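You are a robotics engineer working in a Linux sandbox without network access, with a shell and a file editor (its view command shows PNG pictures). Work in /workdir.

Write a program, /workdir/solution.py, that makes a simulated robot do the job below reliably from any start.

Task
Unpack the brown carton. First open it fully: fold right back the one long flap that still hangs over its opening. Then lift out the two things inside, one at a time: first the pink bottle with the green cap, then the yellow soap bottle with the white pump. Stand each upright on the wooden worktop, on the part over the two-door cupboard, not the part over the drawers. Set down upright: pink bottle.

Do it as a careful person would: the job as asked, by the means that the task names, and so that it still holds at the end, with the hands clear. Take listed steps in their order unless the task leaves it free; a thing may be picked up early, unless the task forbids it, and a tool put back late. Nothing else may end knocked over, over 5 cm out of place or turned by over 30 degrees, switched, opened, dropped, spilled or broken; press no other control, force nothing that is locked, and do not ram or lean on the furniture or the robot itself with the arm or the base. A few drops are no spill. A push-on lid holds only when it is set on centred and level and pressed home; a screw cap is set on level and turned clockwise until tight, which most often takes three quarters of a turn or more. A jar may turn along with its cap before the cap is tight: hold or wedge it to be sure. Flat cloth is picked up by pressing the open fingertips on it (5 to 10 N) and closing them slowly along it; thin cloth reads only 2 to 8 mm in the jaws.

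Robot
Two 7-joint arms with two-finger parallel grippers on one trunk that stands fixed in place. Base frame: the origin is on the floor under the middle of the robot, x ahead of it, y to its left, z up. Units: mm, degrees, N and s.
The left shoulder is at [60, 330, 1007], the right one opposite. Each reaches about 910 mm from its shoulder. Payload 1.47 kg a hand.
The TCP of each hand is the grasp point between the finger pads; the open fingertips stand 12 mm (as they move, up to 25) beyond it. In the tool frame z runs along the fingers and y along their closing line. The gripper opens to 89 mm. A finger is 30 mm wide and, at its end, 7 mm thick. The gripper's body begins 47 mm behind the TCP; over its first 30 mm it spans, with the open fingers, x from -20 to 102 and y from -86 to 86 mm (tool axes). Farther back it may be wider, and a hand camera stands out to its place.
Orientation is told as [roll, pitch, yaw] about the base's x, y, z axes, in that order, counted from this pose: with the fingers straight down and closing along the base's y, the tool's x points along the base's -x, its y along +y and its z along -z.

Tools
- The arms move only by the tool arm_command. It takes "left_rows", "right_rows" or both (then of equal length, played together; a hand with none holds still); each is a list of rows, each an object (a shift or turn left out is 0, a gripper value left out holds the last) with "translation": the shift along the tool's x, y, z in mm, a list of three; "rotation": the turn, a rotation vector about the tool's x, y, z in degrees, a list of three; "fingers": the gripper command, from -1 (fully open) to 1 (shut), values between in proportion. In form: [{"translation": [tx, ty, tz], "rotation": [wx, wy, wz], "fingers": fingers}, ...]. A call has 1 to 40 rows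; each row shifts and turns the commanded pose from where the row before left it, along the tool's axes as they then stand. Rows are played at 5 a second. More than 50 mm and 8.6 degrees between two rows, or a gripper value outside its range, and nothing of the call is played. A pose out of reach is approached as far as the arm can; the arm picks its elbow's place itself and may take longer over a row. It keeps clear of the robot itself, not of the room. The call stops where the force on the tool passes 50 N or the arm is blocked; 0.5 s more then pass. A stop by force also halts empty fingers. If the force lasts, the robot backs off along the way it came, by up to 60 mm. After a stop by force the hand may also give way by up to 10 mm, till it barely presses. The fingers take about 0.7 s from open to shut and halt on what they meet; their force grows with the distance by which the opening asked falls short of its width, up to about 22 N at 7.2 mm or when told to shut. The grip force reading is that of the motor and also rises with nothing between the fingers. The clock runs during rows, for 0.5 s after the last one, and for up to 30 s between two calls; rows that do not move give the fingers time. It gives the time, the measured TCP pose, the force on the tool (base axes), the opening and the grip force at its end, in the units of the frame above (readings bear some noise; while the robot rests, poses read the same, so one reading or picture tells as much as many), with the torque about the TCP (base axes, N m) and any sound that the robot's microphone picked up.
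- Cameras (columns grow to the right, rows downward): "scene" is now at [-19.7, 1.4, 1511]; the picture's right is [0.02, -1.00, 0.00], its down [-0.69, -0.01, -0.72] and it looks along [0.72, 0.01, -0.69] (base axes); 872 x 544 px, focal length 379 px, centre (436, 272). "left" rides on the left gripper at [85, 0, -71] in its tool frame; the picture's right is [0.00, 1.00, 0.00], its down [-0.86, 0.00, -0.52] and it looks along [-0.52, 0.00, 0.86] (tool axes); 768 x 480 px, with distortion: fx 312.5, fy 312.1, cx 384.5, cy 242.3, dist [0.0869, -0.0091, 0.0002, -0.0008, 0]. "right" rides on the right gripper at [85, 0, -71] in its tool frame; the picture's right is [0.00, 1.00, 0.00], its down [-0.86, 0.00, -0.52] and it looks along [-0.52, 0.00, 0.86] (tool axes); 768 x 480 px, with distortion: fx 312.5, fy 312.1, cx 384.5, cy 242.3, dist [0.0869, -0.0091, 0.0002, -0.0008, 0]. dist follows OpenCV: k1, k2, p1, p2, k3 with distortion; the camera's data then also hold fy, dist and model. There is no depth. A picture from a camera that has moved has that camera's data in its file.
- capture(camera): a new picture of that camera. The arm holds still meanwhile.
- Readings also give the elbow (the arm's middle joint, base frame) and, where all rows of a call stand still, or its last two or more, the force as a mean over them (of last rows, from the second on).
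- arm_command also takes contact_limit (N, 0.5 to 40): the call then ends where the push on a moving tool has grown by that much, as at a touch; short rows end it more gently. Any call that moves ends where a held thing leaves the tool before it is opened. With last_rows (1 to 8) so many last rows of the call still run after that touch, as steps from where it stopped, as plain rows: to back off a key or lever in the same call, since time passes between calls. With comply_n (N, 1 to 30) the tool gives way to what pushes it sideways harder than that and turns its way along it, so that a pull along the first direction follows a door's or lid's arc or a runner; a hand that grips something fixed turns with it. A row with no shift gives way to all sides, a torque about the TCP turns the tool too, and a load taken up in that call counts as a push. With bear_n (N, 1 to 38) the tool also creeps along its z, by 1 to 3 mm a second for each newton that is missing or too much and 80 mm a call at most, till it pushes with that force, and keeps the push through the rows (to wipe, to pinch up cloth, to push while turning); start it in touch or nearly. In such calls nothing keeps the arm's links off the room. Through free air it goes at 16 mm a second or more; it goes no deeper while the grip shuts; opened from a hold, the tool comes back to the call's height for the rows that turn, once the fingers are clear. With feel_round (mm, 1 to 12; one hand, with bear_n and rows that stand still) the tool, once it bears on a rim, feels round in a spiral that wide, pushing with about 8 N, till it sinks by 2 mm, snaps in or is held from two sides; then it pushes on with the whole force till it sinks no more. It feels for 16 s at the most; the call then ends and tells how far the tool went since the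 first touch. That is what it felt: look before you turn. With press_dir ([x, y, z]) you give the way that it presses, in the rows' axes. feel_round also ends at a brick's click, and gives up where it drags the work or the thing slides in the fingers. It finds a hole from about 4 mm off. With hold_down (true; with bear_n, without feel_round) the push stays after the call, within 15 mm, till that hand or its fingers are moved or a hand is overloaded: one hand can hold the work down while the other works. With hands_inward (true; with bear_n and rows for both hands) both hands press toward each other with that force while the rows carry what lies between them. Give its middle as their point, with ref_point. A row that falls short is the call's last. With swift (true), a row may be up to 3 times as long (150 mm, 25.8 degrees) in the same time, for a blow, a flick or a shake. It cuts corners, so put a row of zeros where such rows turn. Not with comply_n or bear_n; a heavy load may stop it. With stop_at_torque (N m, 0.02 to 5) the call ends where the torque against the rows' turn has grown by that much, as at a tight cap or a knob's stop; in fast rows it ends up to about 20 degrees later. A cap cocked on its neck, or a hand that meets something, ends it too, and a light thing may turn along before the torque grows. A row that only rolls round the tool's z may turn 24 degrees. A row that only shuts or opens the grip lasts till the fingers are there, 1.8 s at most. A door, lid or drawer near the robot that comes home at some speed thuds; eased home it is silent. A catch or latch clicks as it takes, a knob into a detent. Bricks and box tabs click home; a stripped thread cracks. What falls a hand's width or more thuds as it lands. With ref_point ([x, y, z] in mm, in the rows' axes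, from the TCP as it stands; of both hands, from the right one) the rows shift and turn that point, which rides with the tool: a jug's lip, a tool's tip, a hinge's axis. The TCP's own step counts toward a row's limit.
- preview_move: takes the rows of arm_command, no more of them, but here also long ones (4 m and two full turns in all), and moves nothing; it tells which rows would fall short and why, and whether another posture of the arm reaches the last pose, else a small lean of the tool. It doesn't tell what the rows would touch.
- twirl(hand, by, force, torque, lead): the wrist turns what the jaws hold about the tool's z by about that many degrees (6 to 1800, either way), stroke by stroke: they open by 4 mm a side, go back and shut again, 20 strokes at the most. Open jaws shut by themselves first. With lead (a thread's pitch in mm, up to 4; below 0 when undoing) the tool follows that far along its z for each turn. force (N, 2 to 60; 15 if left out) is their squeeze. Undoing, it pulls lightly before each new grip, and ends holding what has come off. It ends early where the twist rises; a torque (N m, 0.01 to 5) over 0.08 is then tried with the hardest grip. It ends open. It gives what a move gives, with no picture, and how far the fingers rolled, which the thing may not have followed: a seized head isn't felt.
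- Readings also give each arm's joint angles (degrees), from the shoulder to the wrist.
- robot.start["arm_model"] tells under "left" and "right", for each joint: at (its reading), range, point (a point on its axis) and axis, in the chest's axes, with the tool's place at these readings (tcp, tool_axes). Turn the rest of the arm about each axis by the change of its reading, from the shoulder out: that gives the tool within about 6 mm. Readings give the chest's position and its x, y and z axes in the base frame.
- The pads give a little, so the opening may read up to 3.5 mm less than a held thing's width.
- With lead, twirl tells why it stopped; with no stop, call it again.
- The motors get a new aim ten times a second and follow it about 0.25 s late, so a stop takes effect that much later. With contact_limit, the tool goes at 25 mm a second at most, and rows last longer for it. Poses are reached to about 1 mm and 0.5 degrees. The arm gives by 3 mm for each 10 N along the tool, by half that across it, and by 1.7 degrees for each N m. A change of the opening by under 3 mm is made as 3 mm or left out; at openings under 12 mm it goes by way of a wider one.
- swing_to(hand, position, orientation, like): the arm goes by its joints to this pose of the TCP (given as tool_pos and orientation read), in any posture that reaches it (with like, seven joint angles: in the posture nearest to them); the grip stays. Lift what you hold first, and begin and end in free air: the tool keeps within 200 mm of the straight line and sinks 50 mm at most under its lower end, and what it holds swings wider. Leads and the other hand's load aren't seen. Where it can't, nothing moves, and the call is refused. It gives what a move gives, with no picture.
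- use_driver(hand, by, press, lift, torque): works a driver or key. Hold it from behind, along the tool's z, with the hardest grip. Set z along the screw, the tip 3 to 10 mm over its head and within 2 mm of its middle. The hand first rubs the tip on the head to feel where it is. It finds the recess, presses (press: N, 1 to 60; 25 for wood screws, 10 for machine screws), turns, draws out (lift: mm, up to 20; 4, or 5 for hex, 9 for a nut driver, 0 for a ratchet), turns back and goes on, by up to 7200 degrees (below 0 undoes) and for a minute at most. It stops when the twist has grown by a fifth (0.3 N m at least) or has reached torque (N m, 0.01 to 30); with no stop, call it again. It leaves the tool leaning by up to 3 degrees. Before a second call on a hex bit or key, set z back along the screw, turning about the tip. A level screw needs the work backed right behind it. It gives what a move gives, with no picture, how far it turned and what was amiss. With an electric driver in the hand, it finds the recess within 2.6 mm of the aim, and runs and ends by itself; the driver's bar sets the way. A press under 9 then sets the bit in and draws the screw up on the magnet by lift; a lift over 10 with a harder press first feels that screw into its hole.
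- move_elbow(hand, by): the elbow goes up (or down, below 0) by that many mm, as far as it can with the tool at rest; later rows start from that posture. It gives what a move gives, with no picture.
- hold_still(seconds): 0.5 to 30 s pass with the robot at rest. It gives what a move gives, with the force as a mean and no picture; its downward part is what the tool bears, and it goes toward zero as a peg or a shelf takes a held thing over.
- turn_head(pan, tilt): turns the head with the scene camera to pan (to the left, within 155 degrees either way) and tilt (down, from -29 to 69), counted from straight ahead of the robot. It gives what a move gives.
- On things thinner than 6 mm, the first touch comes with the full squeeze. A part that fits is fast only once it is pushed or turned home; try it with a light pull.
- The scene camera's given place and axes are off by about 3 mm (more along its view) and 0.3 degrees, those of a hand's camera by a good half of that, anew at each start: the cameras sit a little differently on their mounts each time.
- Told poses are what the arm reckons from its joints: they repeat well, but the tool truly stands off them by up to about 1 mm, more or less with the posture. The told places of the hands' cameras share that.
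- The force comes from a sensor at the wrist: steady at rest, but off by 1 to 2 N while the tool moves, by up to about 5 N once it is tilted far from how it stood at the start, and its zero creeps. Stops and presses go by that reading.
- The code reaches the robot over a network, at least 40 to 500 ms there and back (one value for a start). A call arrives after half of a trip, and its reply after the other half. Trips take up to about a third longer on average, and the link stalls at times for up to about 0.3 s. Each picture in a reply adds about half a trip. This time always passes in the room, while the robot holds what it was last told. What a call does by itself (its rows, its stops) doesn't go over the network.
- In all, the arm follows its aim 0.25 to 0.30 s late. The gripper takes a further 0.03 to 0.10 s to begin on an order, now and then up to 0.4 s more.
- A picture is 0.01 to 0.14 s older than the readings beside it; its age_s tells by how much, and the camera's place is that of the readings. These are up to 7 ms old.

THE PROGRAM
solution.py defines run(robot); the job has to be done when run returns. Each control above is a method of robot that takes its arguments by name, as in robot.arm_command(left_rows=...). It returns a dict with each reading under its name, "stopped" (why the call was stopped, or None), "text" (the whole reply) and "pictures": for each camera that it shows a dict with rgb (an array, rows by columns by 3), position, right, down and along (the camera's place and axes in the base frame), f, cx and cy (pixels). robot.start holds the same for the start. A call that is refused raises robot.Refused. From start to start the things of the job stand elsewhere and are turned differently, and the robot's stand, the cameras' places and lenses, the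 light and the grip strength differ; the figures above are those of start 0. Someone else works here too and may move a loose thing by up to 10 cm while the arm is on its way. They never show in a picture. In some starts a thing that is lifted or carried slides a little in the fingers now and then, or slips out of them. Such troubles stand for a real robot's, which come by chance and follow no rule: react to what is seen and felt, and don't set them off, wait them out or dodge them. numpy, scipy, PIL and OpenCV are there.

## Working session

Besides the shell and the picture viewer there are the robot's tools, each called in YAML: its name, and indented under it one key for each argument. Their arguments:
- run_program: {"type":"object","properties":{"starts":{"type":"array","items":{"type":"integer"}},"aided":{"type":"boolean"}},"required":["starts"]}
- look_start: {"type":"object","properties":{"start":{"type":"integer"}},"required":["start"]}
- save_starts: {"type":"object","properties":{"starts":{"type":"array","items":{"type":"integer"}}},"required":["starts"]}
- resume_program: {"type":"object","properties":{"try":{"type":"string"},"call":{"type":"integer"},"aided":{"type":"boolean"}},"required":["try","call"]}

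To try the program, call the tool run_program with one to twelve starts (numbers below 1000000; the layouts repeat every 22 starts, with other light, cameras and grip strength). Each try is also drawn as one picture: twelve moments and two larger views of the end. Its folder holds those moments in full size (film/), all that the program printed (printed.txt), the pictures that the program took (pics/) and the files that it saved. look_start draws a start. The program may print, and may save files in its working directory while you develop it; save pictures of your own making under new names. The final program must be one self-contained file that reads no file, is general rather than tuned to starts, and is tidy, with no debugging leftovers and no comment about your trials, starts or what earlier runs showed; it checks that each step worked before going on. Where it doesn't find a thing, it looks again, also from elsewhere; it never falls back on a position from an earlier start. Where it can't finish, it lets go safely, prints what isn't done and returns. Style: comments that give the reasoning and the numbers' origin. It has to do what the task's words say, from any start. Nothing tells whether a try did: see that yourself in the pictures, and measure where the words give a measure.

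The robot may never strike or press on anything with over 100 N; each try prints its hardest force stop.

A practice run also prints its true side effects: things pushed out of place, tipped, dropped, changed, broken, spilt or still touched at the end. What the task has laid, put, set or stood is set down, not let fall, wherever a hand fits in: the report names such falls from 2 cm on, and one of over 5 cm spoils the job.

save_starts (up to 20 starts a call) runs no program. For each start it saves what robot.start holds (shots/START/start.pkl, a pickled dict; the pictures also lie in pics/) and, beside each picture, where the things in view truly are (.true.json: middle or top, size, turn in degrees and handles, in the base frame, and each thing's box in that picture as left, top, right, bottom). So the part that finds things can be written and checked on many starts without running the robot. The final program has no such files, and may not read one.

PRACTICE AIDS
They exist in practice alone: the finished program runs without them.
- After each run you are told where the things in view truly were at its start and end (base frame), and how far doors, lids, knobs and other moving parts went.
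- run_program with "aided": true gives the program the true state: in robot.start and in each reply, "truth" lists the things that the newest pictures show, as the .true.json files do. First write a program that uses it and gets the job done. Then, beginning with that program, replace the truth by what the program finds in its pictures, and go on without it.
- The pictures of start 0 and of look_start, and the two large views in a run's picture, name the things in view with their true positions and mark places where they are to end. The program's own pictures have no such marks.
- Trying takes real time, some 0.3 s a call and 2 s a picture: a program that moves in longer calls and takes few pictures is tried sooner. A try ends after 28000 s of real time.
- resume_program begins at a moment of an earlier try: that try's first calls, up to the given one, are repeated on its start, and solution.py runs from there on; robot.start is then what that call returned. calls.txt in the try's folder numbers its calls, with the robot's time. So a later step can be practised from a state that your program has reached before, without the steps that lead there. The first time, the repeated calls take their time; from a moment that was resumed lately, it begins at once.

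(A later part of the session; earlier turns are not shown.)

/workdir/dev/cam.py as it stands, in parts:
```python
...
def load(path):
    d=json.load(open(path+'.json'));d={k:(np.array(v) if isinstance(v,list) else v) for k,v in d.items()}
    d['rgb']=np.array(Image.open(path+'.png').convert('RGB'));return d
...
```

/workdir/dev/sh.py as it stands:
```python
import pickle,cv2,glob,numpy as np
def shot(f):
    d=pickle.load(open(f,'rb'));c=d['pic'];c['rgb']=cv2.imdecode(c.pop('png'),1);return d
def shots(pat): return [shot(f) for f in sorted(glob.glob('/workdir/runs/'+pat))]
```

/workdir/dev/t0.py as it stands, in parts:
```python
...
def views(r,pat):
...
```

```bash
cd /workdir && cat src/e_job.py
```

```text
# ---------------------------------------------------------------------------------------------
# The job
# ---------------------------------------------------------------------------------------------

HEAD_TILT = 42.0            # shows the worktop, the fronts under it and a lifted bottle
FOLDED_BACK = 155.0         # the flap's stop is at 170, and its angle is measured to about 8
SAFE_SLIDE = 10.0           # a third of the cap's length, and thrice the error of its measure
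ATTEMPTS = 5


class Job:
    def __init__(self, robot):
        self.robot, self.readings = robot, dict(robot.start)
        self.arms = {name: Arm(robot, self.readings, name) for name in SIDE}
        # At the start the hand cameras see much of the worktop, which gives their colour casts.
        self.casts = {name: View(robot.start["pictures"][name]).cast for name in SIDE}
        self.head_error = np.zeros(3)
        self.carton = Carton(0, 0, USUAL_WORKTOP, 0, 35)
        self.worktop = None
        self.hold = None            # while the fingers are shut on a bottle
        self.taken_from = None      # that bottle as it stood in the carton
        self.placed = []
        self.to_do = ["open the carton"] + [f"stand the {k.name} on the worktop" for k in (PINK, SOAP)]

    def do(self):
        for arm in self.arms.values():
            arm.get_ready()
        self.search_carton()
        self.open_carton()
        self.to_do.pop(0)
        for grip in (PINK_GRIP, SOAP_GRIP):
            self.unpack(grip)
            self.to_do.pop(0)
            self.check_placed()

    # ----- Looking -----

    def look(self, camera):
        view = View(self.robot.capture(camera=camera)["pictures"][camera], self.casts.get(camera))
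        self.casts[camera] = view.cast
        if camera == "scene":
            view.origin -= self.head_error
        else:
            view.hide(self.arms[camera].fingers())
        return view

    def head_views(self):
        """A picture straight ahead and, as long as more are asked for, from other directions."""
        for pan, tilt in ((0, HEAD_TILT), (20, HEAD_TILT + 8), (-20, HEAD_TILT - 8)):
            if np.abs(np.array(self.readings["head pan, tilt"]) - (pan, tilt)).max() > 1:
                self.readings.update(self.robot.turn_head(pan=pan, tilt=tilt))
            yield self.look("scene")

    def search_carton(self):
        """Find the carton roughly: with the head, or failing that with a hand from above."""
        for view in self.head_views():
            if self.see_carton(view):
                return
        for arm in self.arms.values():
            arm.travel([(arm.shoulder + (420, -200 * SIDE[arm.name], 300), tool_axes(0, 60))])
            view = self.look(arm.name)
            arm.rest()
            if self.see_carton(view):
                return
        raise GiveUp("the carton can't be found")

    def see_carton(self, view, free_height=False):
        """Bring the carton's place up to date from this picture; tells whether it shows in it."""
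        steps = dict(x=6, y=6, yaw=2, **(dict(z=5) if free_height else {}))
        carton = fit_carton([view], self.carton, steps)
        if carton_quality(view, carton) < GOOD_CARTON:
            carton = find_carton(view, self.carton)
            if carton is None:
                return False
        self.carton = carton
        return True

    def measure_carton(self, arm):
        """Look down on the carton until it is seen where it was expected; gives the picture."""
        for _ in range(ATTEMPTS):
            expected = self.carton
            arm.travel([(expected.to_base([-50, -10, 360]), tool_axes(expected.yaw + 20, 55))],
                       opening=FULL_OPENING)
            view = self.look(arm.name)
            if not self.see_carton(view, free_height=True):
                arm.rest()
                self.search_carton()
            elif np.linalg.norm(self.carton.foot - expected.foot) < 30:
                return view
        raise GiveUp("the carton can't be measured")

    def align_head(self, view):
        """The hand camera is near and the head far, so what they differ by is the head's error."""
        error = fit_carton([view], self.carton, dict(x=5, y=5)).foot - self.carton.foot
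        if np.linalg.norm(error) < 20:
            self.head_error += error
            view.origin -= error

    def survey(self):
        """Map the worktop and check on the carton, with both arms at rest."""
        for view in self.head_views():
            if not self.see_carton(view):
                continue
            edge = front_edge(view, self.carton.z)
            span = edge and cupboard_span(view, self.carton.z, edge)
            if span:
                self.worktop = Worktop(self.carton.z, edge, span)
            if self.worktop:
                self.worktop.update(view, self.carton)
                return view
        raise GiveUp("the carton or the cupboard can't be made out")

    # ----- The flap -----

    def open_carton(self):
        arm = self.arms["right"]
        for _ in range(ATTEMPTS):
            self.measure_carton(arm)
            if not self.push_flap(arm):
                continue
            self.carton = replace(self.carton, flap=Carton.OPEN)
            from_above = self.measure_carton(arm)
            arm.rest()
            from_head = next(self.head_views())
            self.align_head(from_head)
            self.carton = fit_flap([from_above, from_head], self.carton)
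            if self.carton.flap > FOLDED_BACK:
                self.carton = replace(self.carton, flap=Carton.OPEN)
                return
        raise GiveUp("the flap won't fold back")

    def push_flap(self, arm):
        """Sweep the flap over with the shut fingertips; False if the carton has moved meanwhile.

        The fingers come from behind it, between the two bottles, and follow its arc, so that they
        don't rub on it and drag the light carton along.
        """
        carton = self.carton
        axes = tool_axes(carton.yaw + 20, 55)
        corners = box((-15, 15), (-7, 7), [24]) @ axes.T
        hinge, out = carton.to_base([carton.HALF_X, -8, carton.RIM + 2]), carton.axes[:, 0]

        def against(angle, radius=52):
            """The pose with a fingertip's corner on the inner face, two thirds of the way up."""
            a = np.radians(angle)
            along, normal = np.sin(a) * UP - np.cos(a) * out, np.cos(a) * UP + np.sin(a) * out
            return hinge + radius * along - 1.5 * normal - corners[np.argmax(corners @ normal)], axes

        first = max(carton.flap - 15, 20)
        start = against(first, 60)[0]
        arm.travel([(start - 30 * out - 70 * axes[:, 2], axes)], opening=0)
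        if (not self.see_carton(self.look(arm.name))
                or np.linalg.norm(self.carton.foot - carton.foot) > 8):
            return False
        sweep = [against(angle) for angle in np.arange(first + 10, 161, 10)]
        if not (arm.move([(start - 20 * out + 10 * UP, axes), (start, axes)], step=15)
                or sweep and arm.move(sweep, step=12)):
            # The carton slides at 3 N, so the flap's stop is felt for with less.
            arm.move([against(carton.OPEN + 6)], step=1.5, contact_limit=2)
        arm.travel([(arm.position + 40 * UP - 10 * out, axes)])
        return True

    # ----- The bottles -----

    def unpack(self, grip):
        arm = self.arms[grip.hand]
        self.survey()
        for attempt in range(ATTEMPTS):
            found = self.reach_for(arm, grip)
            if found is None:
                continue
            bottle, pose = found
            place = plan_place(Hold(arm, grip, bottle, pose), bottle.foot, self.worktop, self.carton)
            if self.take(arm, grip, bottle, pose) and self.lift(last_try=attempt == ATTEMPTS - 1):
                self.deliver(*place)
                return
            self.release()
        raise GiveUp(f"the {grip.kind.name} can't be got out of the carton")

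    def look_inside(self, arm, grip):
        """Find a bottle in the carton from above, trying several sides; gives (bottle, picture)."""
        for aside, back in ((0, 50), (-25, 90), (25, 20)):
            carton = self.carton
            axes = tool_axes(carton.yaw + grip.headings[0] + aside, 50)
            position = carton.to_base([0, 50 * SIDE[arm.name], 0]) - back * axes[:, 2]
            position[2] = carton.z + 330
            arm.travel([(position, axes)], opening=grip.opening)
            view = self.look(arm.name)
            if not self.see_carton(view):
                arm.rest()
                self.survey()
                continue
            bottle = find_bottle(view, grip.kind, self.carton)
            if bottle is not None:
                return bottle, view
        raise GiveUp(f"the {grip.kind.name} isn't seen standing in the carton")

    def reach_for(self, arm, grip):
        """Bring the hand up to the bottle; gives (bottle, grasp), or None if it has moved."""
        bottle, from_above = self.look_inside(arm, grip)
        position, axes = plan_grasp(arm, grip, bottle, self.carton)
        arm.travel([(position - STAND_OFF * axes[:, 2], axes)])
        close_up = self.look(arm.name)
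        seen, quality = fit_top([close_up], bottle)
        if quality < GOOD_TOP or np.linalg.norm(seen.foot - bottle.foot) > 7:
            arm.back_off(40)
            return None
        bottle, _ = fit_top([from_above, close_up], seen)
        return bottle, (bottle.to_base(grip.height * UP) - axes @ grip.pinch, axes)

    def take(self, arm, grip, bottle, pose):
        """Go in by feel and shut the fingers; tells whether they hold the part that was meant."""
        self.hold, self.taken_from = Hold(arm, grip, bottle, pose), bottle
        arm.move([pose], step=10, contact_limit=3)
        if np.linalg.norm(arm.position - pose[0]) > 6:
            return False
        self.hold = Hold(arm, grip, bottle, (arm.position, arm.axes))
        arm.set_opening(0)
        if abs(arm.opening - grip.width) > 3:
            return False
        self.hold.sunk_at_first = self.sunk()
        return True

    def sunk(self):
        """How far the held bottle has slid down, as the hand itself can tell."""
        hold = self.hold
        if hold.grip.kind is PINK:
            view = self.look(hold.arm.name)
            return fit_sunk(view, hold.in_base(hold.as_taken)) - hold.sunk_at_first
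        # The white pump doesn't stand out from the room, but its head is 6 mm thinner than the
        # collar: the jaws close by that much once the collar has left them, some 20 mm down.
        return 22.0 if hold.arm.opening < hold.grip.width - 3 else 0.0

    @property
    def carrying_height(self):
        """Of the foot: over the flaps' tips by more than one slide."""
        return self.carton.z + Carton.TOP + 25

    def lift(self, last_try):
        """Raise the bottle straight out of the carton; tells whether it's out and well held.

        The hold is checked once it bears the weight, and again before the bottle leaves the
        carton. One that has slid hangs from the pads' ends, where the next jolt would lose it.
        """
        hold, stood = self.hold, self.taken_from
        way = hold.way(stood.foot + 50 * UP, np.append(stood.foot[:2], self.carrying_height),
                       (stood.yaw, stood.yaw))
        for leg in ([hold.carried(stood.foot + h * UP, stood.yaw) for h in (7, 15, 30, 50)], way):
            stopped = hold.arm.move(leg, step=50)
            if not hold.firm:
                print(f"The {stood.kind.name} slipped out of the fingers; taking it again.")
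                return False
            hold.slide = self.sunk()
            if stopped or hold.slide > SAFE_SLIDE and not last_try:
                print(f"The {stood.kind.name} isn't held well; standing it back for a new hold.")
                self.put_back()
                return False
        return True

    def see_hold(self):
        """Measure how the bottle hangs in the fingers."""
        hold, view = self.hold, self.look("scene")
        view.hide(hold.arm.fingers(), margin=1)
        as_taken = hold.in_base(hold.as_taken)
        slide, swing, quality = fit_held(view, as_taken, hold.grip.height, hold.arm.axes[:, 1])
        # From its wide side the label breaks up the outline, and a swing looks like a slide.
        edge_on = abs(wrap(2 * (as_taken.yaw - bearing(as_taken.foot - view.origin)))) < 2 * 25
        if not edge_on or quality < GOOD_BODY:
            slide, swing = self.sunk(), hold.swing
        # Less than 7 mm and 4.5 degrees is within the error of these measures.
        hold.slide = slide if slide > 7 else 0.0
        hold.swing = swing if abs(swing) > 4.5 else 0.0

    def carry(self, poses):
        stopped = self.hold.arm.move(poses, step=50)
        if not self.hold.firm:
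            raise GiveUp(f"the {self.hold.grip.kind.name} fell out of the fingers")
        if stopped:
            raise GiveUp(f"the {self.hold.grip.kind.name} met something on its way: {stopped}")

    def carry_to(self, foot, yaw):
        """Take the bottle across at carrying height and down to 40 mm over that place.

        It can't slide as far as that and stay in the fingers, so only the rest is felt for.
        """
        hold, now = self.hold, self.hold.bottle
        low = foot + 40 * UP
        if np.linalg.norm((now.foot - foot)[:2]) > 25:
            start, end = (np.append(p[:2], self.carrying_height) for p in (now.foot, foot))
            # Each corner is given twice, so that the arm doesn't cut it.
            self.carry(hold.way(now.foot, start, (now.yaw, now.yaw))
                       + hold.way(start, end, (now.yaw, yaw)) + [hold.carried(end, yaw)]
                       + hold.way(end, low, (yaw, yaw)))
        elif now.foot[2] > low[2]:
            self.carry(hold.way(np.append(foot[:2], now.foot[2]), low, (yaw, yaw)))

    def deliver(self, foot, yaw):
        hold, arm = self.hold, self.hold.arm
        # Someone may have put a thing on the place since it was chosen.
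        view = self.look("scene")
        view.hide(arm.solids() + hold.bottle.body + self.carton.solids(), margin=6)
        self.worktop.update(view, self.carton)
        for _ in range(ATTEMPTS):
            if self.worktop.room(self.carton)[self.worktop.cells(foot)] > hold.grip.kind.half_width:
                if self.set_down(foot, yaw):
                    break
                self.worktop.block(foot)
            foot, yaw = plan_place(hold, hold.bottle.foot, self.worktop, self.carton)
        else:
            raise GiveUp(f"no place on the worktop takes the {hold.grip.kind.name}")
        self.release(WIDER)
        arm.rest()
        self.placed.append(Bottle(hold.grip.kind, foot, turn(UP, yaw)))

    def set_down(self, foot, yaw):
        """Stand the bottle there by feel; False if it comes down on something in the way."""
        hold, arm = self.hold, self.hold.arm
        self.carry_to(foot, yaw)
        for _ in range(4):
            self.see_hold()
            gap = hold.bottle.foot[2] - foot[2]
            if hold.bottle.tilt > 3 and gap > 15:
                self.carry([hold.carried(foot + gap * UP, yaw)])
            # The arm stops 0.25 s late, so the last millimetres go at 6 mm a second.
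            heights = [*np.arange(gap - 3, 10, -3.0), *np.arange(min(gap, 10), min(gap, 0) - 12, -1.2)]
            touched = arm.move([hold.carried(foot + h * UP, yaw) for h in heights], contact_limit=2.5)
            left = hold.bottle.foot[2] - foot[2]
            if not hold.firm or touched and left < 10:
                return True
        return False

    def put_back(self):
        """Stand the bottle where it was taken from, and let go."""
        self.set_down(self.taken_from.foot, self.taken_from.yaw)
        self.release()

    def release(self, wider=0):
        if self.hold is not None:
            hold, self.hold = self.hold, None
            hold.arm.set_opening(hold.grip.opening + wider)
            hold.arm.back_off(STAND_OFF + 10)

    # ----- The end -----

    def check_placed(self):
        """With the hands clear, see that what has been put down so far still stands."""
        for bottle in self.placed:
            if not any(stands(view, bottle) for view in self.head_views()):
                self.to_do.insert(0, f"stand the {bottle.kind.name} on the worktop")
                raise GiveUp(f"the {bottle.kind.name} isn't seen standing where it was put")

    def let_go(self):
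        """After a failure: stand what is held back in the carton and take the hands away."""
        steps = [self.release] + [arm.rest for arm in self.arms.values()]
        if self.hold is not None and self.hold.firm:
            steps.insert(0, self.put_back)
        for step in steps:
            try:
                step()
            except (GiveUp, self.robot.Refused) as trouble:
                print(f"While letting go: {trouble}.")


def run(robot):
    job = Job(robot)
    try:
        job.do()
        print("Done: the carton is open and both bottles stand on the worktop over the cupboard.")
    except (GiveUp, robot.Refused) as trouble:
        job.let_go()
        print(f"Stopped, as {trouble}. Not done: {'; '.join(job.to_do)}.")
```

```bash
cd /workdir; cat dev/dropdata.py; cat dev/logwrap.py; cat dev/t0.py; cat dev/brief.sh; ls runs/016_start111 runs/016_start111/pics | head -70
```

```text
# ---- dev: drop each bottle on purpose on its way, and save pictures with the truth ----
import pickle, os
def run(robot):
    np.set_printoptions(precision=0, suppress=True, linewidth=250)
    rng = np.random.default_rng(int.from_bytes(os.urandom(4), 'little'))
    job = Job(robot); n = [0]
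    def shot(cam, tag):
        r = robot.capture(camera=cam); pic = dict(r['pictures'][cam]); pic['png'] = cv2.imencode('.png', np.asarray(pic.pop('rgb')))[1]
        t = r['truth']; t = t['things'] if isinstance(t, dict) else t; t = {x['name']: x for x in t}
        pickle.dump(dict(pic=pic, truth=t, read={k: v for k, v in job.readings.items() if k not in ('pictures', 'truth')}), open(f'{n[0]:02d}_{tag}_{cam}.pkl', 'wb')); n[0] += 1
        return t
    def carry(poses):
        k = int(rng.integers(3, len(poses) - 1)); arm = job.hold.arm
        arm.move(poses[:k], step=50); print('drop at', job.hold.bottle.foot, k, len(poses)); arm.set_opening(80); job.hold = None
        raise GiveUp('dropped')
    job.carry = carry
    shot('scene', 'first')
    for arm in job.arms.values(): arm.get_ready()
    job.search_carton(); job.open_carton(); shot('scene', 'opened')
    for grip, name, top in ((PINK_GRIP, 'conditioner bottle', 'conditioner bottle flip lid'), (SOAP_GRIP, 'hand soap bottle', 'soap pump')):
        arm = job.arms[grip.hand]
        try: job.unpack(grip)
        except GiveUp as e: print(e)
        arm.rest(); t = shot('scene', 'fallen')
        if name in t:
            c = np.array(t[name]['centre']); print(name, c, 'tilt', t[name]['tilt'], 'yaw', t[name]['yaw'], t.get(top, {}).get('centre'))
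            if c[2] > 850:
                ax = tool_axes(bearing(c - arm.shoulder), 45); p = np.array([c[0], c[1], 1160]) - 70 * ax[:, 2] * (1, 1, 0)
                arm.move([(p, ax)], opening=80); shot(arm.name, 'above'); arm.rest()
        else: print(name, 'not seen')


# ---- dev logging ----
_run = run
def run(robot):
    import sys, time
    np.set_printoptions(precision=1, suppress=True, linewidth=250)
    log = open('log.txt', 'w', buffering=1)
    def who():
        f = sys._getframe(2); n = []
        while f and len(n) < 4:
            if f.f_code.co_name not in ('play', 'move', 'travel', 'look', 'w', 'run', 'do'): n.append(f.f_code.co_name)
            f = f.f_back
        return '<'.join(n[:2])
    class R:
        start = robot.start; Refused = robot.Refused
        def __getattr__(s, name):
            def w(**k):
                r = getattr(robot, name)(**k)
                h = 'left' if 'left_rows' in k else 'right' if 'right_rows' in k else None
                if h: print(who(), h[0], len(k[h + '_rows']), 't', r['time_s'], r[h + '_tool_pos'], r[h + '_orientation'], 'F', r[h + '_force'], 'op', r[h + '_opening'], 'q', np.round(r[h + '_joint angles']).astype(int), (r['stopped'] or '')[:110], file=log)
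                else: print(who(), name, k, file=log)
                return r
            return w
    def spy(name, show):
        f = globals()[name]
        def w(*a, **k):
            t = time.process_time(); r = f(*a, **k); print('    ', name, show(r, *a), f'{time.process_time() - t:.2f}s', file=log); return r
        globals()[name] = w
    B = lambda b: None if b is None else f'{b.foot} yaw {b.yaw:.1f}'
    C = lambda c: None if c is None else np.array([c.x, c.y, c.z, c.yaw, c.flap])
    spy('carton_quality', lambda r, v, c: f'{C(c)} {r:.2f}')
    spy('fit_flap', lambda r, *a: C(r))
    spy('fit_top', lambda r, *a: f'{B(r[0])} {r[1]:.2f}')
    spy('fit_held', lambda r, *a: np.round(r, 2).tolist())
    spy('fit_sunk', lambda r, *a: round(r, 1))
    spy('stands', lambda r, *a: r)
    spy('front_edge', lambda r, *a: np.round(r, 2).tolist() if r else r)
    spy('cupboard_span', lambda r, *a: np.array(r))
    spy('plan_grasp', lambda r, arm, g, b, c: f'{r[0]} heading {bearing(r[1][:, 0]):.0f} tilt {np.degrees(np.arccos(-r[1][2, 2])):.0f} gap {c.distance(hand_points(g.opening) @ r[1].T + r[0]).min():.1f}')
    spy('plan_place', lambda r, h, s, w, c: f'{r[0]} yaw {r[1]:.0f} room {w.room(c)[w.cells(r[0])]:.0f}')
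    _run(R())
import sys;sys.path.insert(0,'/workdir/dev')
from sh import *;from mont import mont
import cam as CM
for f in sorted(glob.glob('/workdir/src/[a-c]_*.py')): exec(open(f).read())
np.set_printoptions(precision=1,suppress=True,linewidth=200)
RUNS=[d.split('/')[-1] for d in sorted(glob.glob('/workdir/runs/00[67]*'))]
_c={}
def cast(r,cam):
    if (r,cam) not in _c:
        _c[r,cam]=View(shots(r+'/00_*')[0]['pic'] if cam=='scene' else CM.load(f'/workdir/runs/{r}/pics/000_{cam}')).cast
    return _c[r,cam]
def views(r,pat):
    out=[]
    for f in sorted(glob.glob(f'/workdir/runs/{r}/{pat}.pkl')):
        s=shot(f);cam=f[:-4].split('_')[-1];v=View(s['pic'],cast(r,cam));v.rgb=s['pic']['rgb'];v.name=f.split('/')[-1][:-4];v.truth=s['truth'];v.read=s['read'];v.cam=cam
        if cam!='scene':
            c=s['pic'];v.rgb=cv2.undistort(v.rgb,np.array([[c['f'],0,c['cx']],[0,c['fy'],c['cy']],[0,0,1]]),c['dist'])
            v.p=np.array(s['read'][cam+'_tool_pos']);v.R=Rotation.from_euler('xyz',s['read'][cam+'_orientation'],degrees=True).as_matrix()@np.diag([-1.,1,-1])
            v.hide([x@v.R.T+v.p for x in finger_solids(s['read'][cam+'_opening'])])
        out.append(v)
    return out
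def tcarton(v):
    t=v.truth['right outer carton flap'];a=t['axis'];u=np.array([a[1],-a[0],0]);c=np.array(t['pivot'])-76.5*u
    return Carton(c[0],c[1],870,bearing(u),t['now'])
def tbottle(v,k):
    t=v.truth['conditioner bottle' if k is PINK else 'hand soap bottle'];c=np.array(t['centre']);return Bottle(k,c-UP*(97.3 if k is PINK else 70),turn(UP,t['yaw']))
def over(v,mask,solids,gain=1.5):
    im=np.clip(v.rgb*gain,0,255).astype(np.uint8);im[v.valid<.5]//=3
    cs,_=cv2.findContours((mask>.5).astype(np.uint8),cv2.RETR_LIST,cv2.CHAIN_APPROX_NONE);cv2.drawContours(im,cs,-1,(255,0,0),1)
    cs,_=cv2.findContours((v.draw(solids)>127).astype(np.uint8),cv2.RETR_LIST,cv2.CHAIN_APPROX_NONE);cv2.drawContours(im,cs,-1,(0,255,255),1)
    return im
def tworktop(v):
    c=np.array(v.truth['stock card']['centre'][:2])+[168,-180];return np.array([798+50*round((c[0]-798)/50),50*round(c[1]/50)])
#!/bin/bash
# brief.sh RUNPREFIX : one compact line per try
for d in /workdir/runs/$1_*; do echo "== $(basename $d) $(grep -v '^$' $d/printed.txt | grep -v '^Done' | cut -c1-60 | tr '\n' '|')"; grep -E 'fit_held|fit_sunk|stands False|set_down<.* t |left the tool|^lift<.* r ' $d/log.txt | sed -E 's/ +fit_held / H/; s/ +fit_sunk /s/; s/ [0-9.]+s$//; s/^([a-z_]+)<[a-z_]+ . [0-9]+ t [0-9.]+ \[[^,]*,[^,]*, ([0-9]+)[.0-9]*\].*op ([0-9.]+) .*left the tool.*/LOST:\1 z\2/; s/^set_down<[a-z_]+ . [0-9]+ t [0-9.]+ \[[^,]*,[^,]*, ([0-9.]+)\].*op ([0-9.]+) q [^]]*\] *(stopped)?.*/DOWN z\1 op\2 \3/; s/^lift<.* op ([0-9]+).*/o\1/; /^carry/d' | tr '\n' ' '; echo; done
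runs/016_start111:
00_first_scene.pkl
01_opened_scene.pkl
02_fallen_scene.pkl
03_above_left.pkl
04_fallen_scene.pkl
calls.txt
film
film.png
pics
printed.txt
solution.py

runs/016_start111/pics:
000_left.json
000_left.png
000_right.json
000_right.png
000_scene.json
000_scene.png
001_scene.json
001_scene.png
011_scene.json
011_scene.png
013_right.json
013_right.png
016_right.json
016_right.png
024_right.json
024_right.png
026_scene.json
026_scene.png
027_scene.json
027_scene.png
028_scene.json
028_scene.png
030_left.json
030_left.png
033_left.json
033_left.png
037_left.json
037_left.png
039_left.json
039_left.png
041_left.json
041_left.png
042_scene.json
042_scene.png
047_scene.json
047_scene.png
049_left.json
049_left.png
052_scene.json
052_scene.png
054_right.json
054_right.png
057_right.json
057_right.png
063_scene.json
063_scene.png
068_scene.json
068_scene.png
```

```bash
cd /workdir && cat dev/mont.py dev/sh.py; cat > /tmp/f1.py <<'E'
exec(open('/workdir/dev/t0.py').read())
ims=[]
for r,pat in (('016_start111','0[23]_*'),('016_start115','0[23]_*'),('016_start118','0[2345]_*'),('016_start116','0[345]_*')):
    for v in views(r,pat):
        print(r,v.name)
        for k in ('conditioner bottle','conditioner bottle flip lid','hand soap bottle','soap pump'):
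            if k in v.truth: print('   ',k,{a:b for a,b in v.truth[k].items() if a in('centre','tilt','yaw','size','mass')})
        im=v.rgb
        if v.cam=='scene': im=cv2.resize(im[100:400,220:700],(768,480),interpolation=cv2.INTER_CUBIC)
        im=np.ascontiguousarray(im);cv2.putText(im,r+' '+v.name,(5,20),0,.6,(255,0,0),2);ims.append(im)
while len(ims)%3: ims.append(ims[0]*0)
M=np.vstack([np.hstack(ims[i:i+3]) for i in range(0,len(ims),3)])
cv2.imwrite('/tmp/f1.png',M[...,::-1])
E
python /tmp/f1.py
```

```text
import sys
from PIL import Image
def mont(files,out,cols,scale=1.0):
    ims=[Image.open(f).convert('RGB') if isinstance(f,str) else Image.fromarray(f) for f in files]
    w=int(max(i.width for i in ims)*scale);h=int(max(i.height for i in ims)*scale)
    M=Image.new('RGB',(w*cols,h*((len(ims)+cols-1)//cols)))
    for k,i in enumerate(ims): M.paste(i.resize((int(i.width*scale),int(i.height*scale)),Image.LANCZOS),(k%cols*w,k//cols*h))
    M.save(out)
if __name__=='__main__': mont(sys.argv[4:],sys.argv[1],int(sys.argv[2]),float(sys.argv[3]))
import pickle,cv2,glob,numpy as np
def shot(f):
    d=pickle.load(open(f,'rb'));c=d['pic'];c['rgb']=cv2.imdecode(c.pop('png'),1);return d
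def shots(pat): return [shot(f) for f in sorted(glob.glob('/workdir/runs/'+pat))]
016_start111 02_fallen_scene
    conditioner bottle {'centre': [802.0, 103.0, 893.0], 'size': [76.0, 44.0, 195.0], 'yaw': 40.0, 'tilt': 89}
    hand soap bottle {'centre': [687.0, -100.0, 945.0], 'size': [92.0, 62.0, 140.0], 'yaw': 0.0, 'tilt': 0}
016_start111 03_above_left
    conditioner bottle {'centre': [802.0, 103.0, 893.0], 'size': [76.0, 44.0, 195.0], 'yaw': 40.0, 'tilt': 89}
    conditioner bottle flip lid {'centre': [868.0, 24.0, 894.0]}
    hand soap bottle {'centre': [687.0, -100.0, 945.0], 'size': [92.0, 62.0, 140.0], 'yaw': 0.0, 'tilt': 0}
    soap pump {'centre': [681.0, -104.0, 1033.0]}
016_start115 02_fallen_scene
    conditioner bottle {'centre': [815.0, 125.0, 893.0], 'size': [76.0, 44.0, 195.0], 'yaw': 62.0, 'tilt': 89}
    hand soap bottle {'centre': [618.0, -100.0, 945.0], 'size': [92.0, 62.0, 140.0], 'yaw': 0.0, 'tilt': 0}
016_start115 03_above_left
    conditioner bottle {'centre': [815.0, 125.0, 893.0], 'size': [76.0, 44.0, 195.0], 'yaw': 62.0, 'tilt': 89}
    conditioner bottle flip lid {'centre': [906.0, 78.0, 894.0]}
    hand soap bottle {'centre': [618.0, -100.0, 945.0], 'size': [92.0, 62.0, 140.0], 'yaw': 0.0, 'tilt': 0}
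    soap pump {'centre': [612.0, -104.0, 1033.0]}
016_start118 02_fallen_scene
    conditioner bottle {'centre': [807.0, 198.0, 893.0], 'size': [76.0, 44.0, 195.0], 'yaw': 50.0, 'tilt': 89}
    hand soap bottle {'centre': [730.0, -30.0, 945.0], 'size': [92.0, 62.0, 140.0], 'yaw': 0.0, 'tilt': 0}
016_start118 03_above_left
    conditioner bottle {'centre': [807.0, 198.0, 893.0], 'size': [76.0, 44.0, 195.0], 'yaw': 50.0, 'tilt': 89}
    conditioner bottle flip lid {'centre': [887.0, 132.0, 894.0]}
    hand soap bottle {'centre': [730.0, -30.0, 945.0], 'size': [92.0, 62.0, 140.0], 'yaw': 0.0, 'tilt': 0}
    soap pump {'centre': [725.0, -33.0, 1033.0]}
016_start118 04_fallen_scene
    conditioner bottle {'centre': [807.0, 198.0, 893.0], 'size': [76.0, 44.0, 195.0], 'yaw': 50.0, 'tilt': 89}
    hand soap bottle {'centre': [684.0, -231.0, 940.0], 'size': [92.0, 62.0, 140.0], 'yaw': -22.0, 'tilt': 0}
    soap pump {'centre': [678.0, -233.0, 1028.0]}
016_start118 05_above_right
    conditioner bottle {'centre': [807.0, 198.0, 893.0], 'size': [76.0, 44.0, 195.0], 'yaw': 50.0, 'tilt': 89}
    hand soap bottle {'centre': [684.0, -231.0, 940.0], 'size': [92.0, 62.0, 140.0], 'yaw': -22.0, 'tilt': 0}
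    soap pump {'centre': [678.0, -233.0, 1028.0]}
016_start116 03_above_left
    conditioner bottle {'centre': [637.0, -45.0, 897.0], 'size': [76.0, 44.0, 195.0], 'yaw': -166.0, 'tilt': 90}
    conditioner bottle flip lid {'centre': [662.0, -144.0, 897.0]}
    hand soap bottle {'centre': [584.0, -124.0, 945.0], 'size': [92.0, 62.0, 140.0], 'yaw': -21.0, 'tilt': 0}
    soap pump {'centre': [578.0, -125.0, 1033.0]}
016_start116 04_fallen_scene
    conditioner bottle {'centre': [637.0, 4.0, 897.0], 'size': [76.0, 44.0, 195.0], 'yaw': -168.0, 'tilt': 90}
    hand soap bottle {'centre': [652.0, -206.0, 897.0], 'size': [92.0, 62.0, 140.0], 'yaw': -51.0, 'tilt': 95}
016_start116 05_above_right
    conditioner bottle {'centre': [637.0, 4.0, 897.0], 'size': [76.0, 44.0, 195.0], 'yaw': -168.0, 'tilt': 90}
    conditioner bottle flip lid {'centre': [658.0, -97.0, 897.0]}
    hand soap bottle {'centre': [652.0, -206.0, 897.0], 'size': [92.0, 62.0, 140.0], 'yaw': -51.0, 'tilt': 95}
    soap pump {'centre': [717.0, -146.0, 894.0]}
```

View /tmp/f1.png

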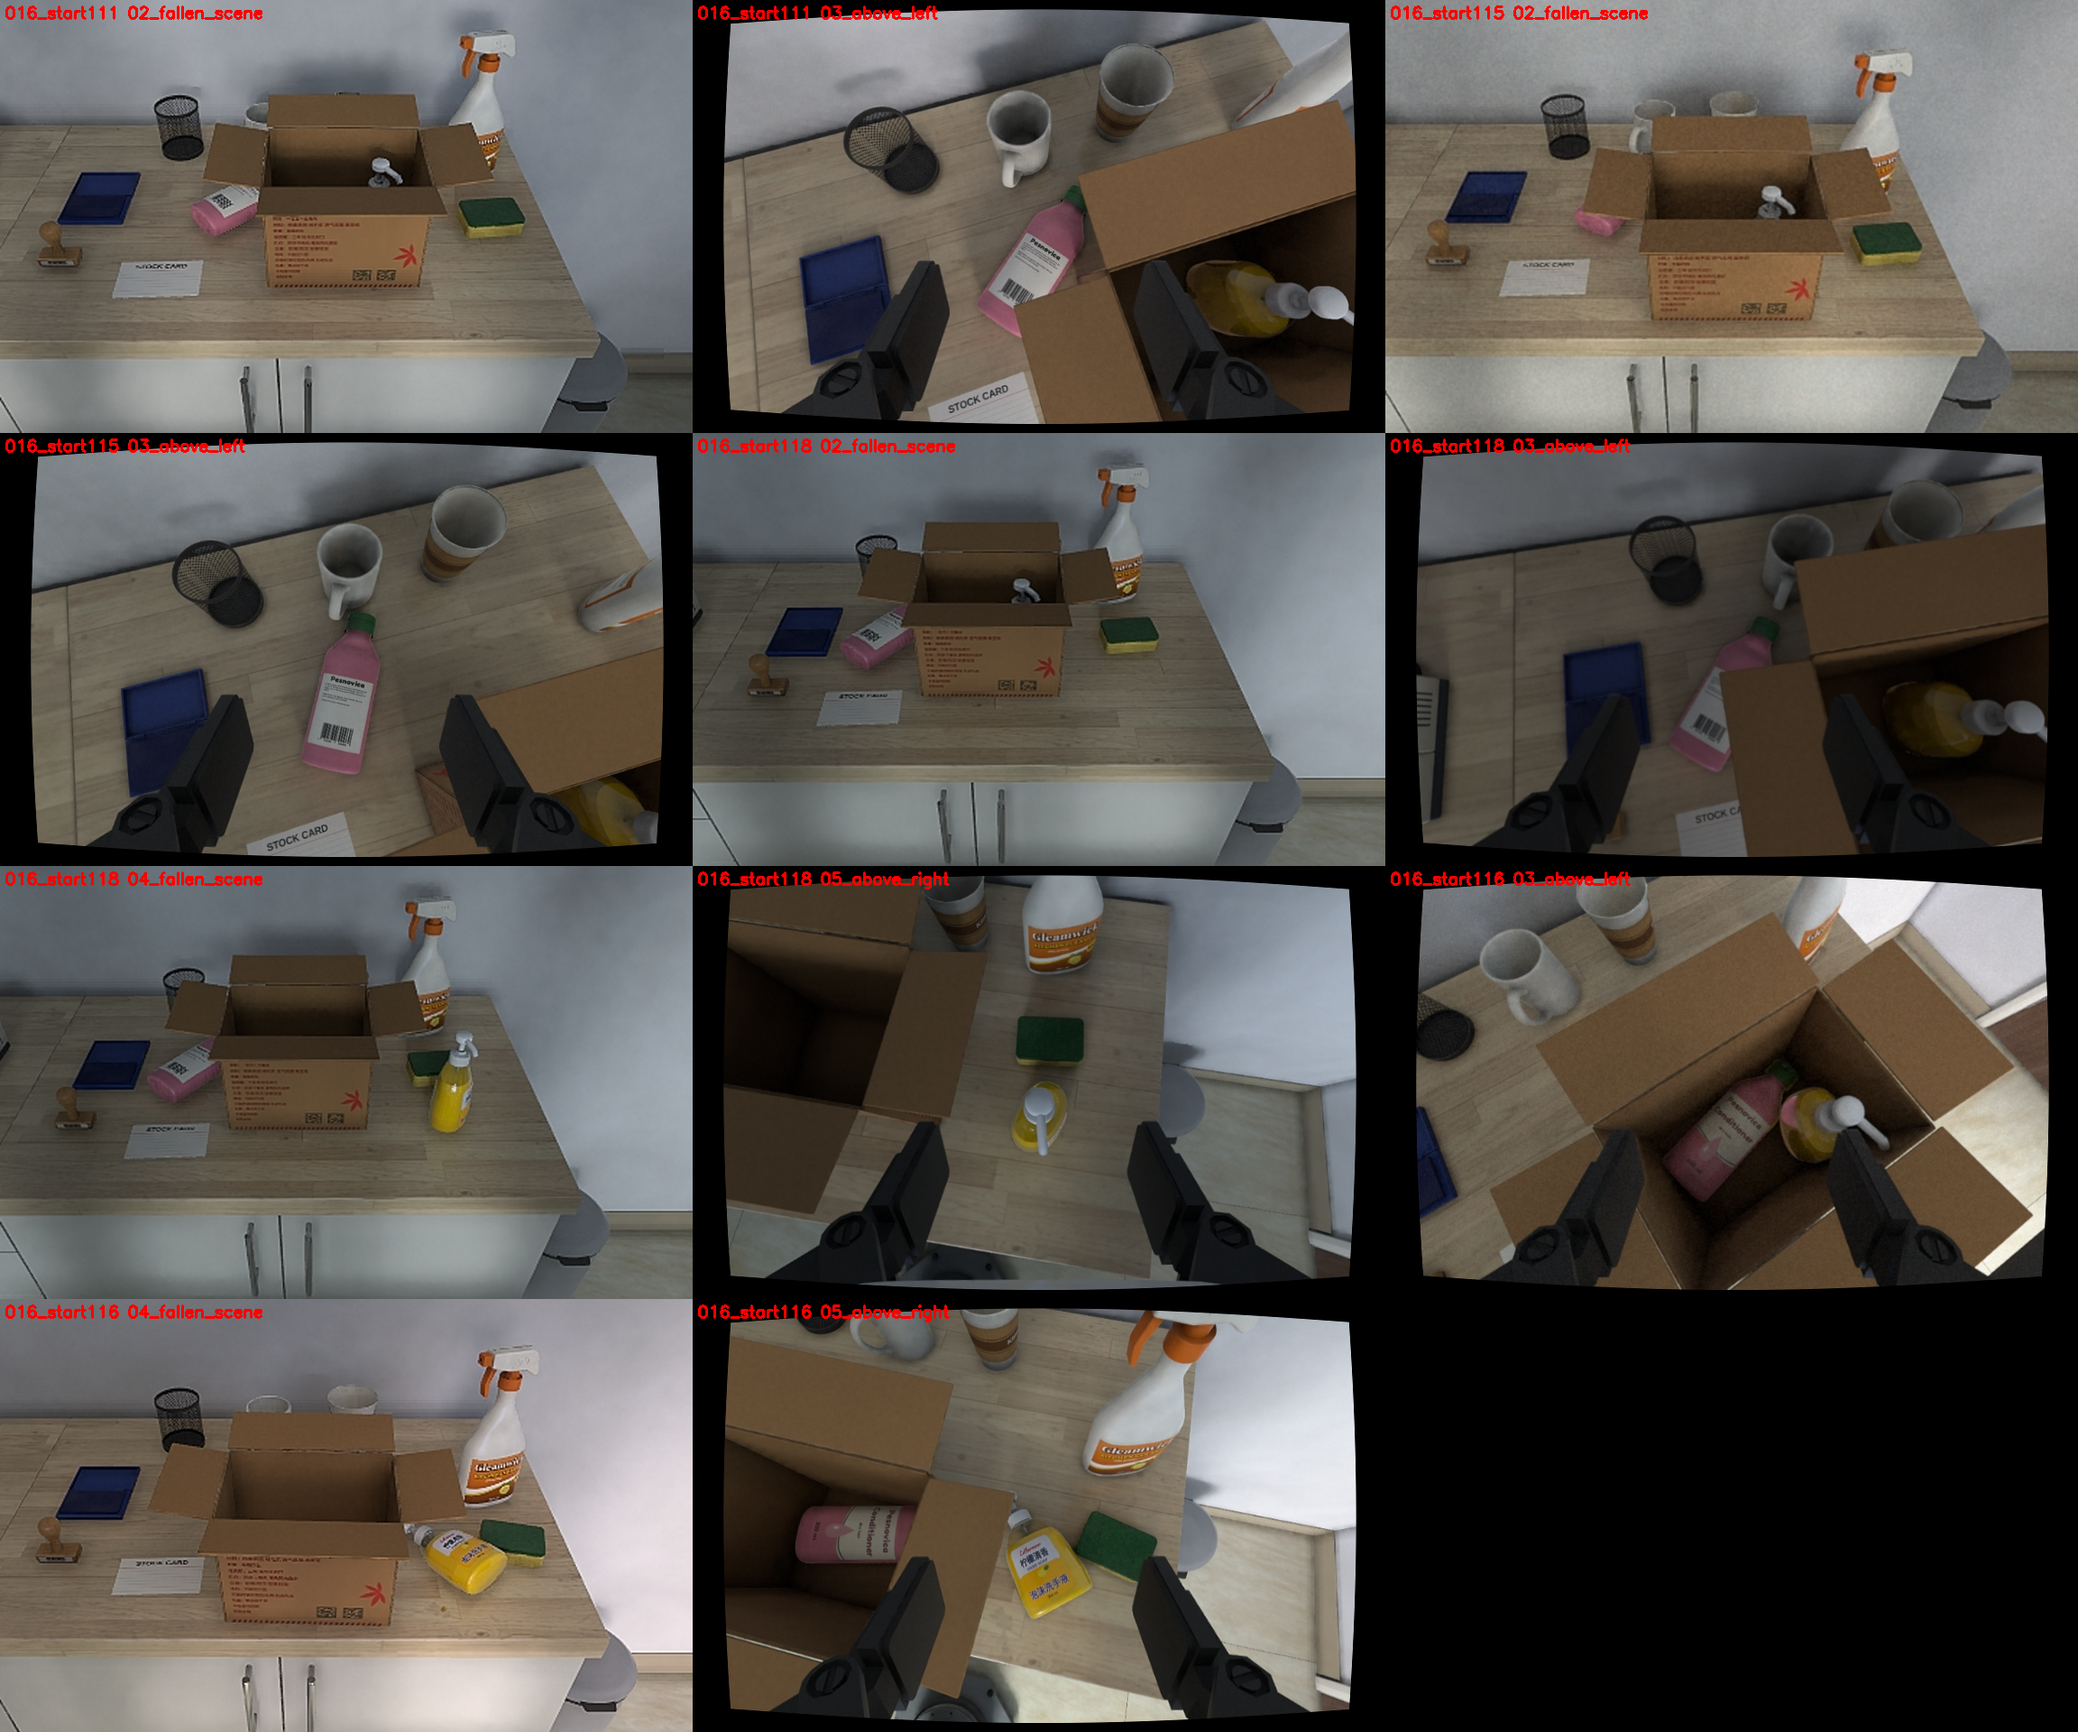

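```bash
cd /workdir && for r in 009_start105 015_start109 017_start129; do echo == $r; tail -12 runs/$r/log.txt | cut -c1-220; tail -4 runs/$r/calls.txt | cut -c1-160; ls runs/$r; done; python - <<'E'
import pickle,glob
f=sorted(glob.glob('/workdir/shots/*/start.pkl'))[0]
s=pickle.load(open(f,'rb'))
import json
print(json.dumps(s['arm_model'],default=str)[:2500])
E
ls dev; python dev/mont.py /tmp/m.png 3 0.75 $(for r in 009_start105 015_start109 017_start129; do ls runs/$r/film/* | tail -2 | head -1; done) $(for r in 009_start105 015_start109 017_start129; do ls runs/$r/film/* | tail -1; done)
```

```text
== 009_start105
set_opening<take l 2 t 47.3 [692.5, -42.2, 1070.7] [-0.2, 34.8, 125.7] F [-0.8, -1.7, 0.9] op 40.5 q [ 40  31 -20  72  34  51 -43] 
lift<unpack l 11 t 50.3 [664.2, -24.2, 1290.5] [-5.1, 43.9, 122.4] F [-0.9, -2.4, -2.0] op 40.5 q [ 35  28 -18  46  30  69 -35] 
see_hold<lift capture {'camera': 'scene'}
     fit_held [-2.89, -1.31, 0.82] 0.01s
carry<carry_over l 16 t 54.3 [578.8, 308.7, 1288.4] [-0.2, 34.8, 152.6] F [-0.5, -1.5, -3.1] op 40.5 q [ 33 -10 -32  86  11  72 -29] 
see_hold<deliver capture {'camera': 'scene'}
     fit_held [-3.83, -2.82, 0.79] 0.02s
carry<set_down l 8 t 56.5 [579.6, 309.7, 1126.3] [-0.2, 35.0, 152.5] F [-0.6, -1.3, 0.4] op 0.0 q [ 31 -17 -30 119  10  45 -33] stopped in row 8 (left hand): the held thing left the tool; the commanded pose is now the me
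set_opening<release l 2 t 58.1 [579.4, 309.7, 1126.5] [-0.2, 35.0, 152.5] F [-0.6, -1.2, 0.2] op 69.9 q [ 31 -17 -30 119  10  45 -33] 
back_off<release l 4 t 59.5 [543.8, 327.9, 1183.6] [-0.2, 35.0, 152.5] F [-0.7, -1.3, 0.2] op 69.9 q [ 28 -24 -28 115   6  55 -30] 
rest<let_go l 7 t 61.5 [329.7, 400.1, 1249.8] [-0.2, 30.0, 179.9] F [-0.2, -0.3, -0.6] op 69.9 q [  7 -54 -11 120  -8  83  -3] 
rest<let_go r 2 t 62.5 [329.6, -400.1, 1250.0] [0.1, 30.2, -179.8] F [0.6, -0.7, -1.0] op 88.8 q [ 13 -55 -13 120 -12  84   1] 
33 58.1 s arm_command
34 59.5 s arm_command
35 61.5 s arm_command
36 62.5 s arm_command
calls.txt
film
film.png
log.txt
pics
printed.txt
solution.py
== 015_start109
     fit_sunk 4.0 0.01s
lift<unpack l 2 t 65.8 [705.3, 25.9, 1296.2] [-9.6, 47.7, 120.1] F [0.4, -0.1, -3.5] op 40.9 q [ 18  27   3  47  21  62 -38] 
sunk<lift capture {'camera': 'left'}
     fit_sunk 3.4 0.01s
carry<carry_over l 17 t 69.9 [582.5, 351.2, 1296.8] [0.2, 35.1, 156.1] F [0.3, -0.5, -3.5] op 40.9 q [  1  -6 -10  82  18  75 -34] 
see_hold<deliver capture {'camera': 'scene'}
     fit_held [1.78, 3.53, 0.78] 0.01s
carry<set_down l 8 t 71.5 [583.3, 351.8, 1193.2] [0.2, 35.1, 156.6] F [-0.1, -0.2, -0.2] op 0.0 q [  6 -13 -13 106  18  57 -37] stopped in row 5 (left hand): the held thing left the tool; the commanded pose is now the me
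set_opening<release l 2 t 73.1 [583.4, 351.9, 1192.9] [0.2, 35.0, 156.6] F [0.3, -0.2, 0.1] op 70.3 q [  6 -13 -13 106  18  57 -37] 
back_off<release l 4 t 74.5 [546.5, 368.6, 1250.4] [0.2, 35.0, 156.6] F [0.7, -0.2, -0.6] op 70.3 q [  4 -17 -14 100  16  67 -36] 
rest<let_go l 7 t 77.2 [330.7, 400.5, 1249.3] [0.0, 30.1, 179.9] F [-0.2, 0.0, -0.1] op 70.3 q [ -9 -52  -6 120   2  82 -14] 
rest<let_go r 2 t 78.9 [329.1, -400.3, 1251.1] [0.0, 30.3, -179.9] F [0.2, 0.0, 0.0] op 88.8 q [ -3 -53  -8 120  -1  82 -10] 
52 73.1 s arm_command
53 74.5 s arm_command
54 77.2 s arm_command
55 78.9 s arm_command
calls.txt
film
film.png
log.txt
pics
printed.txt
solution.py
== 017_start129
     fit_top [629. -99. 876.] yaw 1.2 0.92 0.04s
     plan_place [ 594. -324.  871.] yaw -29 room 68 0.30s
take<unpack r 6 t 84.2 [630.0, -98.1, 1024.1] [0.1, 12.1, -128.7] F [-0.3, 0.0, -0.5] op 42.0 q [ 20  19   0  86   7  65 -34] 
set_opening<take r 2 t 85.6 [630.4, -98.0, 1024.4] [0.3, 12.2, -128.6] F [0.1, 0.2, -0.5] op 30.4 q [ 20  19   0  86   7  64 -34] 
lift<unpack r 4 t 87.2 [630.6, -98.3, 1073.9] [-0.2, 11.9, -128.9] F [-0.4, 0.3, -3.4] op 30.4 q [ 20  20   0  77   6  73 -33] 
lift<unpack r 5 t 88.9 [611.5, -105.0, 1247.4] [3.8, 18.6, -127.9] F [-0.6, 0.1, -3.6] op 30.4 q [ 19  22   1  47   6  94 -30] 
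deliver<unpack capture {'camera': 'scene'}
carry<carry_to r 15 t 92.1 [596.0, -323.4, 1142.4] [0.3, 12.4, -158.3] F [0.1, -0.3, -0.2] op 0.0 q [  6   3  -7  88   5  78 -24] stopped in row 13 (right hand): the held thing left the tool; the commanded pose is now th
set_opening<release r 2 t 93.5 [596.0, -323.4, 1142.4] [0.3, 12.3, -158.3] F [-0.4, 0.2, -0.3] op 41.6 q [  6   3  -7  88   5  78 -24] 
back_off<release r 4 t 94.9 [581.9, -328.6, 1210.8] [0.3, 12.3, -158.4] F [0.0, 0.0, -0.2] op 41.6 q [  5   5  -8  74   5  90 -24] 
rest<let_go l 2 t 96.0 [329.3, 400.2, 1249.7] [0.3, 30.2, -179.9] F [0.2, -0.2, -0.1] op 84.5 q [ -2 -53  -8 120  -2  82  -9] 
rest<let_go r 8 t 98.3 [330.1, -400.6, 1249.4] [-0.2, 30.1, -179.9] F [0.0, 0.4, 0.9] op 41.6 q [ -4 -52  -8 120  -1  82 -10] 
63 93.5 s arm_command
64 94.9 s arm_command
65 96.0 s arm_command
66 98.3 s arm_command
calls.txt
film
film.png
log.txt
pics
printed.txt
solution.py
{"left": {"at": [57.94, -15.66, -19.87, 86.2, -5.56, 108.45, -143.02], "range": [[-175.0, 175.0], [-116.0, 118.0], [-175.0, 175.0], [-3.0, 181.0], [-175.0, 175.0], [-95.0, 178.0], [-175.0, 175.0]], "point": [[60.0, 330.0, 0.0], [60.0, 330.0, 0.0], [18.0, 397.0, 282.1], [58.4, 366.2, 295.5], [302.8, 191.5, 477.2], [302.8, 191.5, 477.2], [363.6, 145.7, 380.3]], "axis": [[0.0, 0.0, -1.0], [0.8475, 0.5308, 0.0], [0.1433, -0.2288, -0.9629], [0.6234, 0.7765, -0.0917], [-0.7575, 0.5706, -0.3172], [0.6016, 0.7988, 0.0002], [-0.0007, 0.0003, 1.0]], "slides": [false, false, false, false, false, false, false], "tcp": [363.7, 145.7, 230.5], "tool_axes": [[-1.0, 0.0, -0.0007], [0.0, 1.0, -0.0003], [0.0007, -0.0003, -1.0]]}, "right": {"at": [45.87, -15.84, -3.87, 74.58, -1.26, 121.23, -138.59], "range": [[-175.0, 175.0], [-116.0, 118.0], [-175.0, 175.0], [-3.0, 181.0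], [-175.0, 175.0], [-95.0, 178.0], [-175.0, 175.0]], "point": [[60.0, -330.0, 0.0], [60.0, -330.0, 0.0], [4.3, -387.4, 281.9], [41.9, -353.7, 296.2], [232.3, -187.5, 540.0], [232.3, -187.5, 540.0], [289.2, -137.2, 443.0]], "axis": [[0.0, 0.0, 1.0], [-0.7178, 0.6963, 0.0], [-0.1901, -0.196, 0.962], [-0.6709, 0.7413, 0.0184], [0.6404, 0.5667, 0.5184], [-0.6625, 0.749, -0.0004], [0.0002, -0.0004, -1.0]], "slides": [false, false, false, false, false, false, false], "tcp": [289.3, -137.2, 293.2], "tool_axes": [[-1.0, -0.0015, -0.0002], [-0.0015, 1.0, -0.0004], [0.0002, -0.0004, -1.0]]}}
aided1.py
aided2.py
aided3.py
brief.sh
build.sh
cam.py
clear.py
dropdata.py
kin.py
lib0.py
logwrap.py
mont.py
pr.sh
replay1.py
replay2.py
sh.py
solution_009.py
solution_017.py
summ.py
t0.py
```

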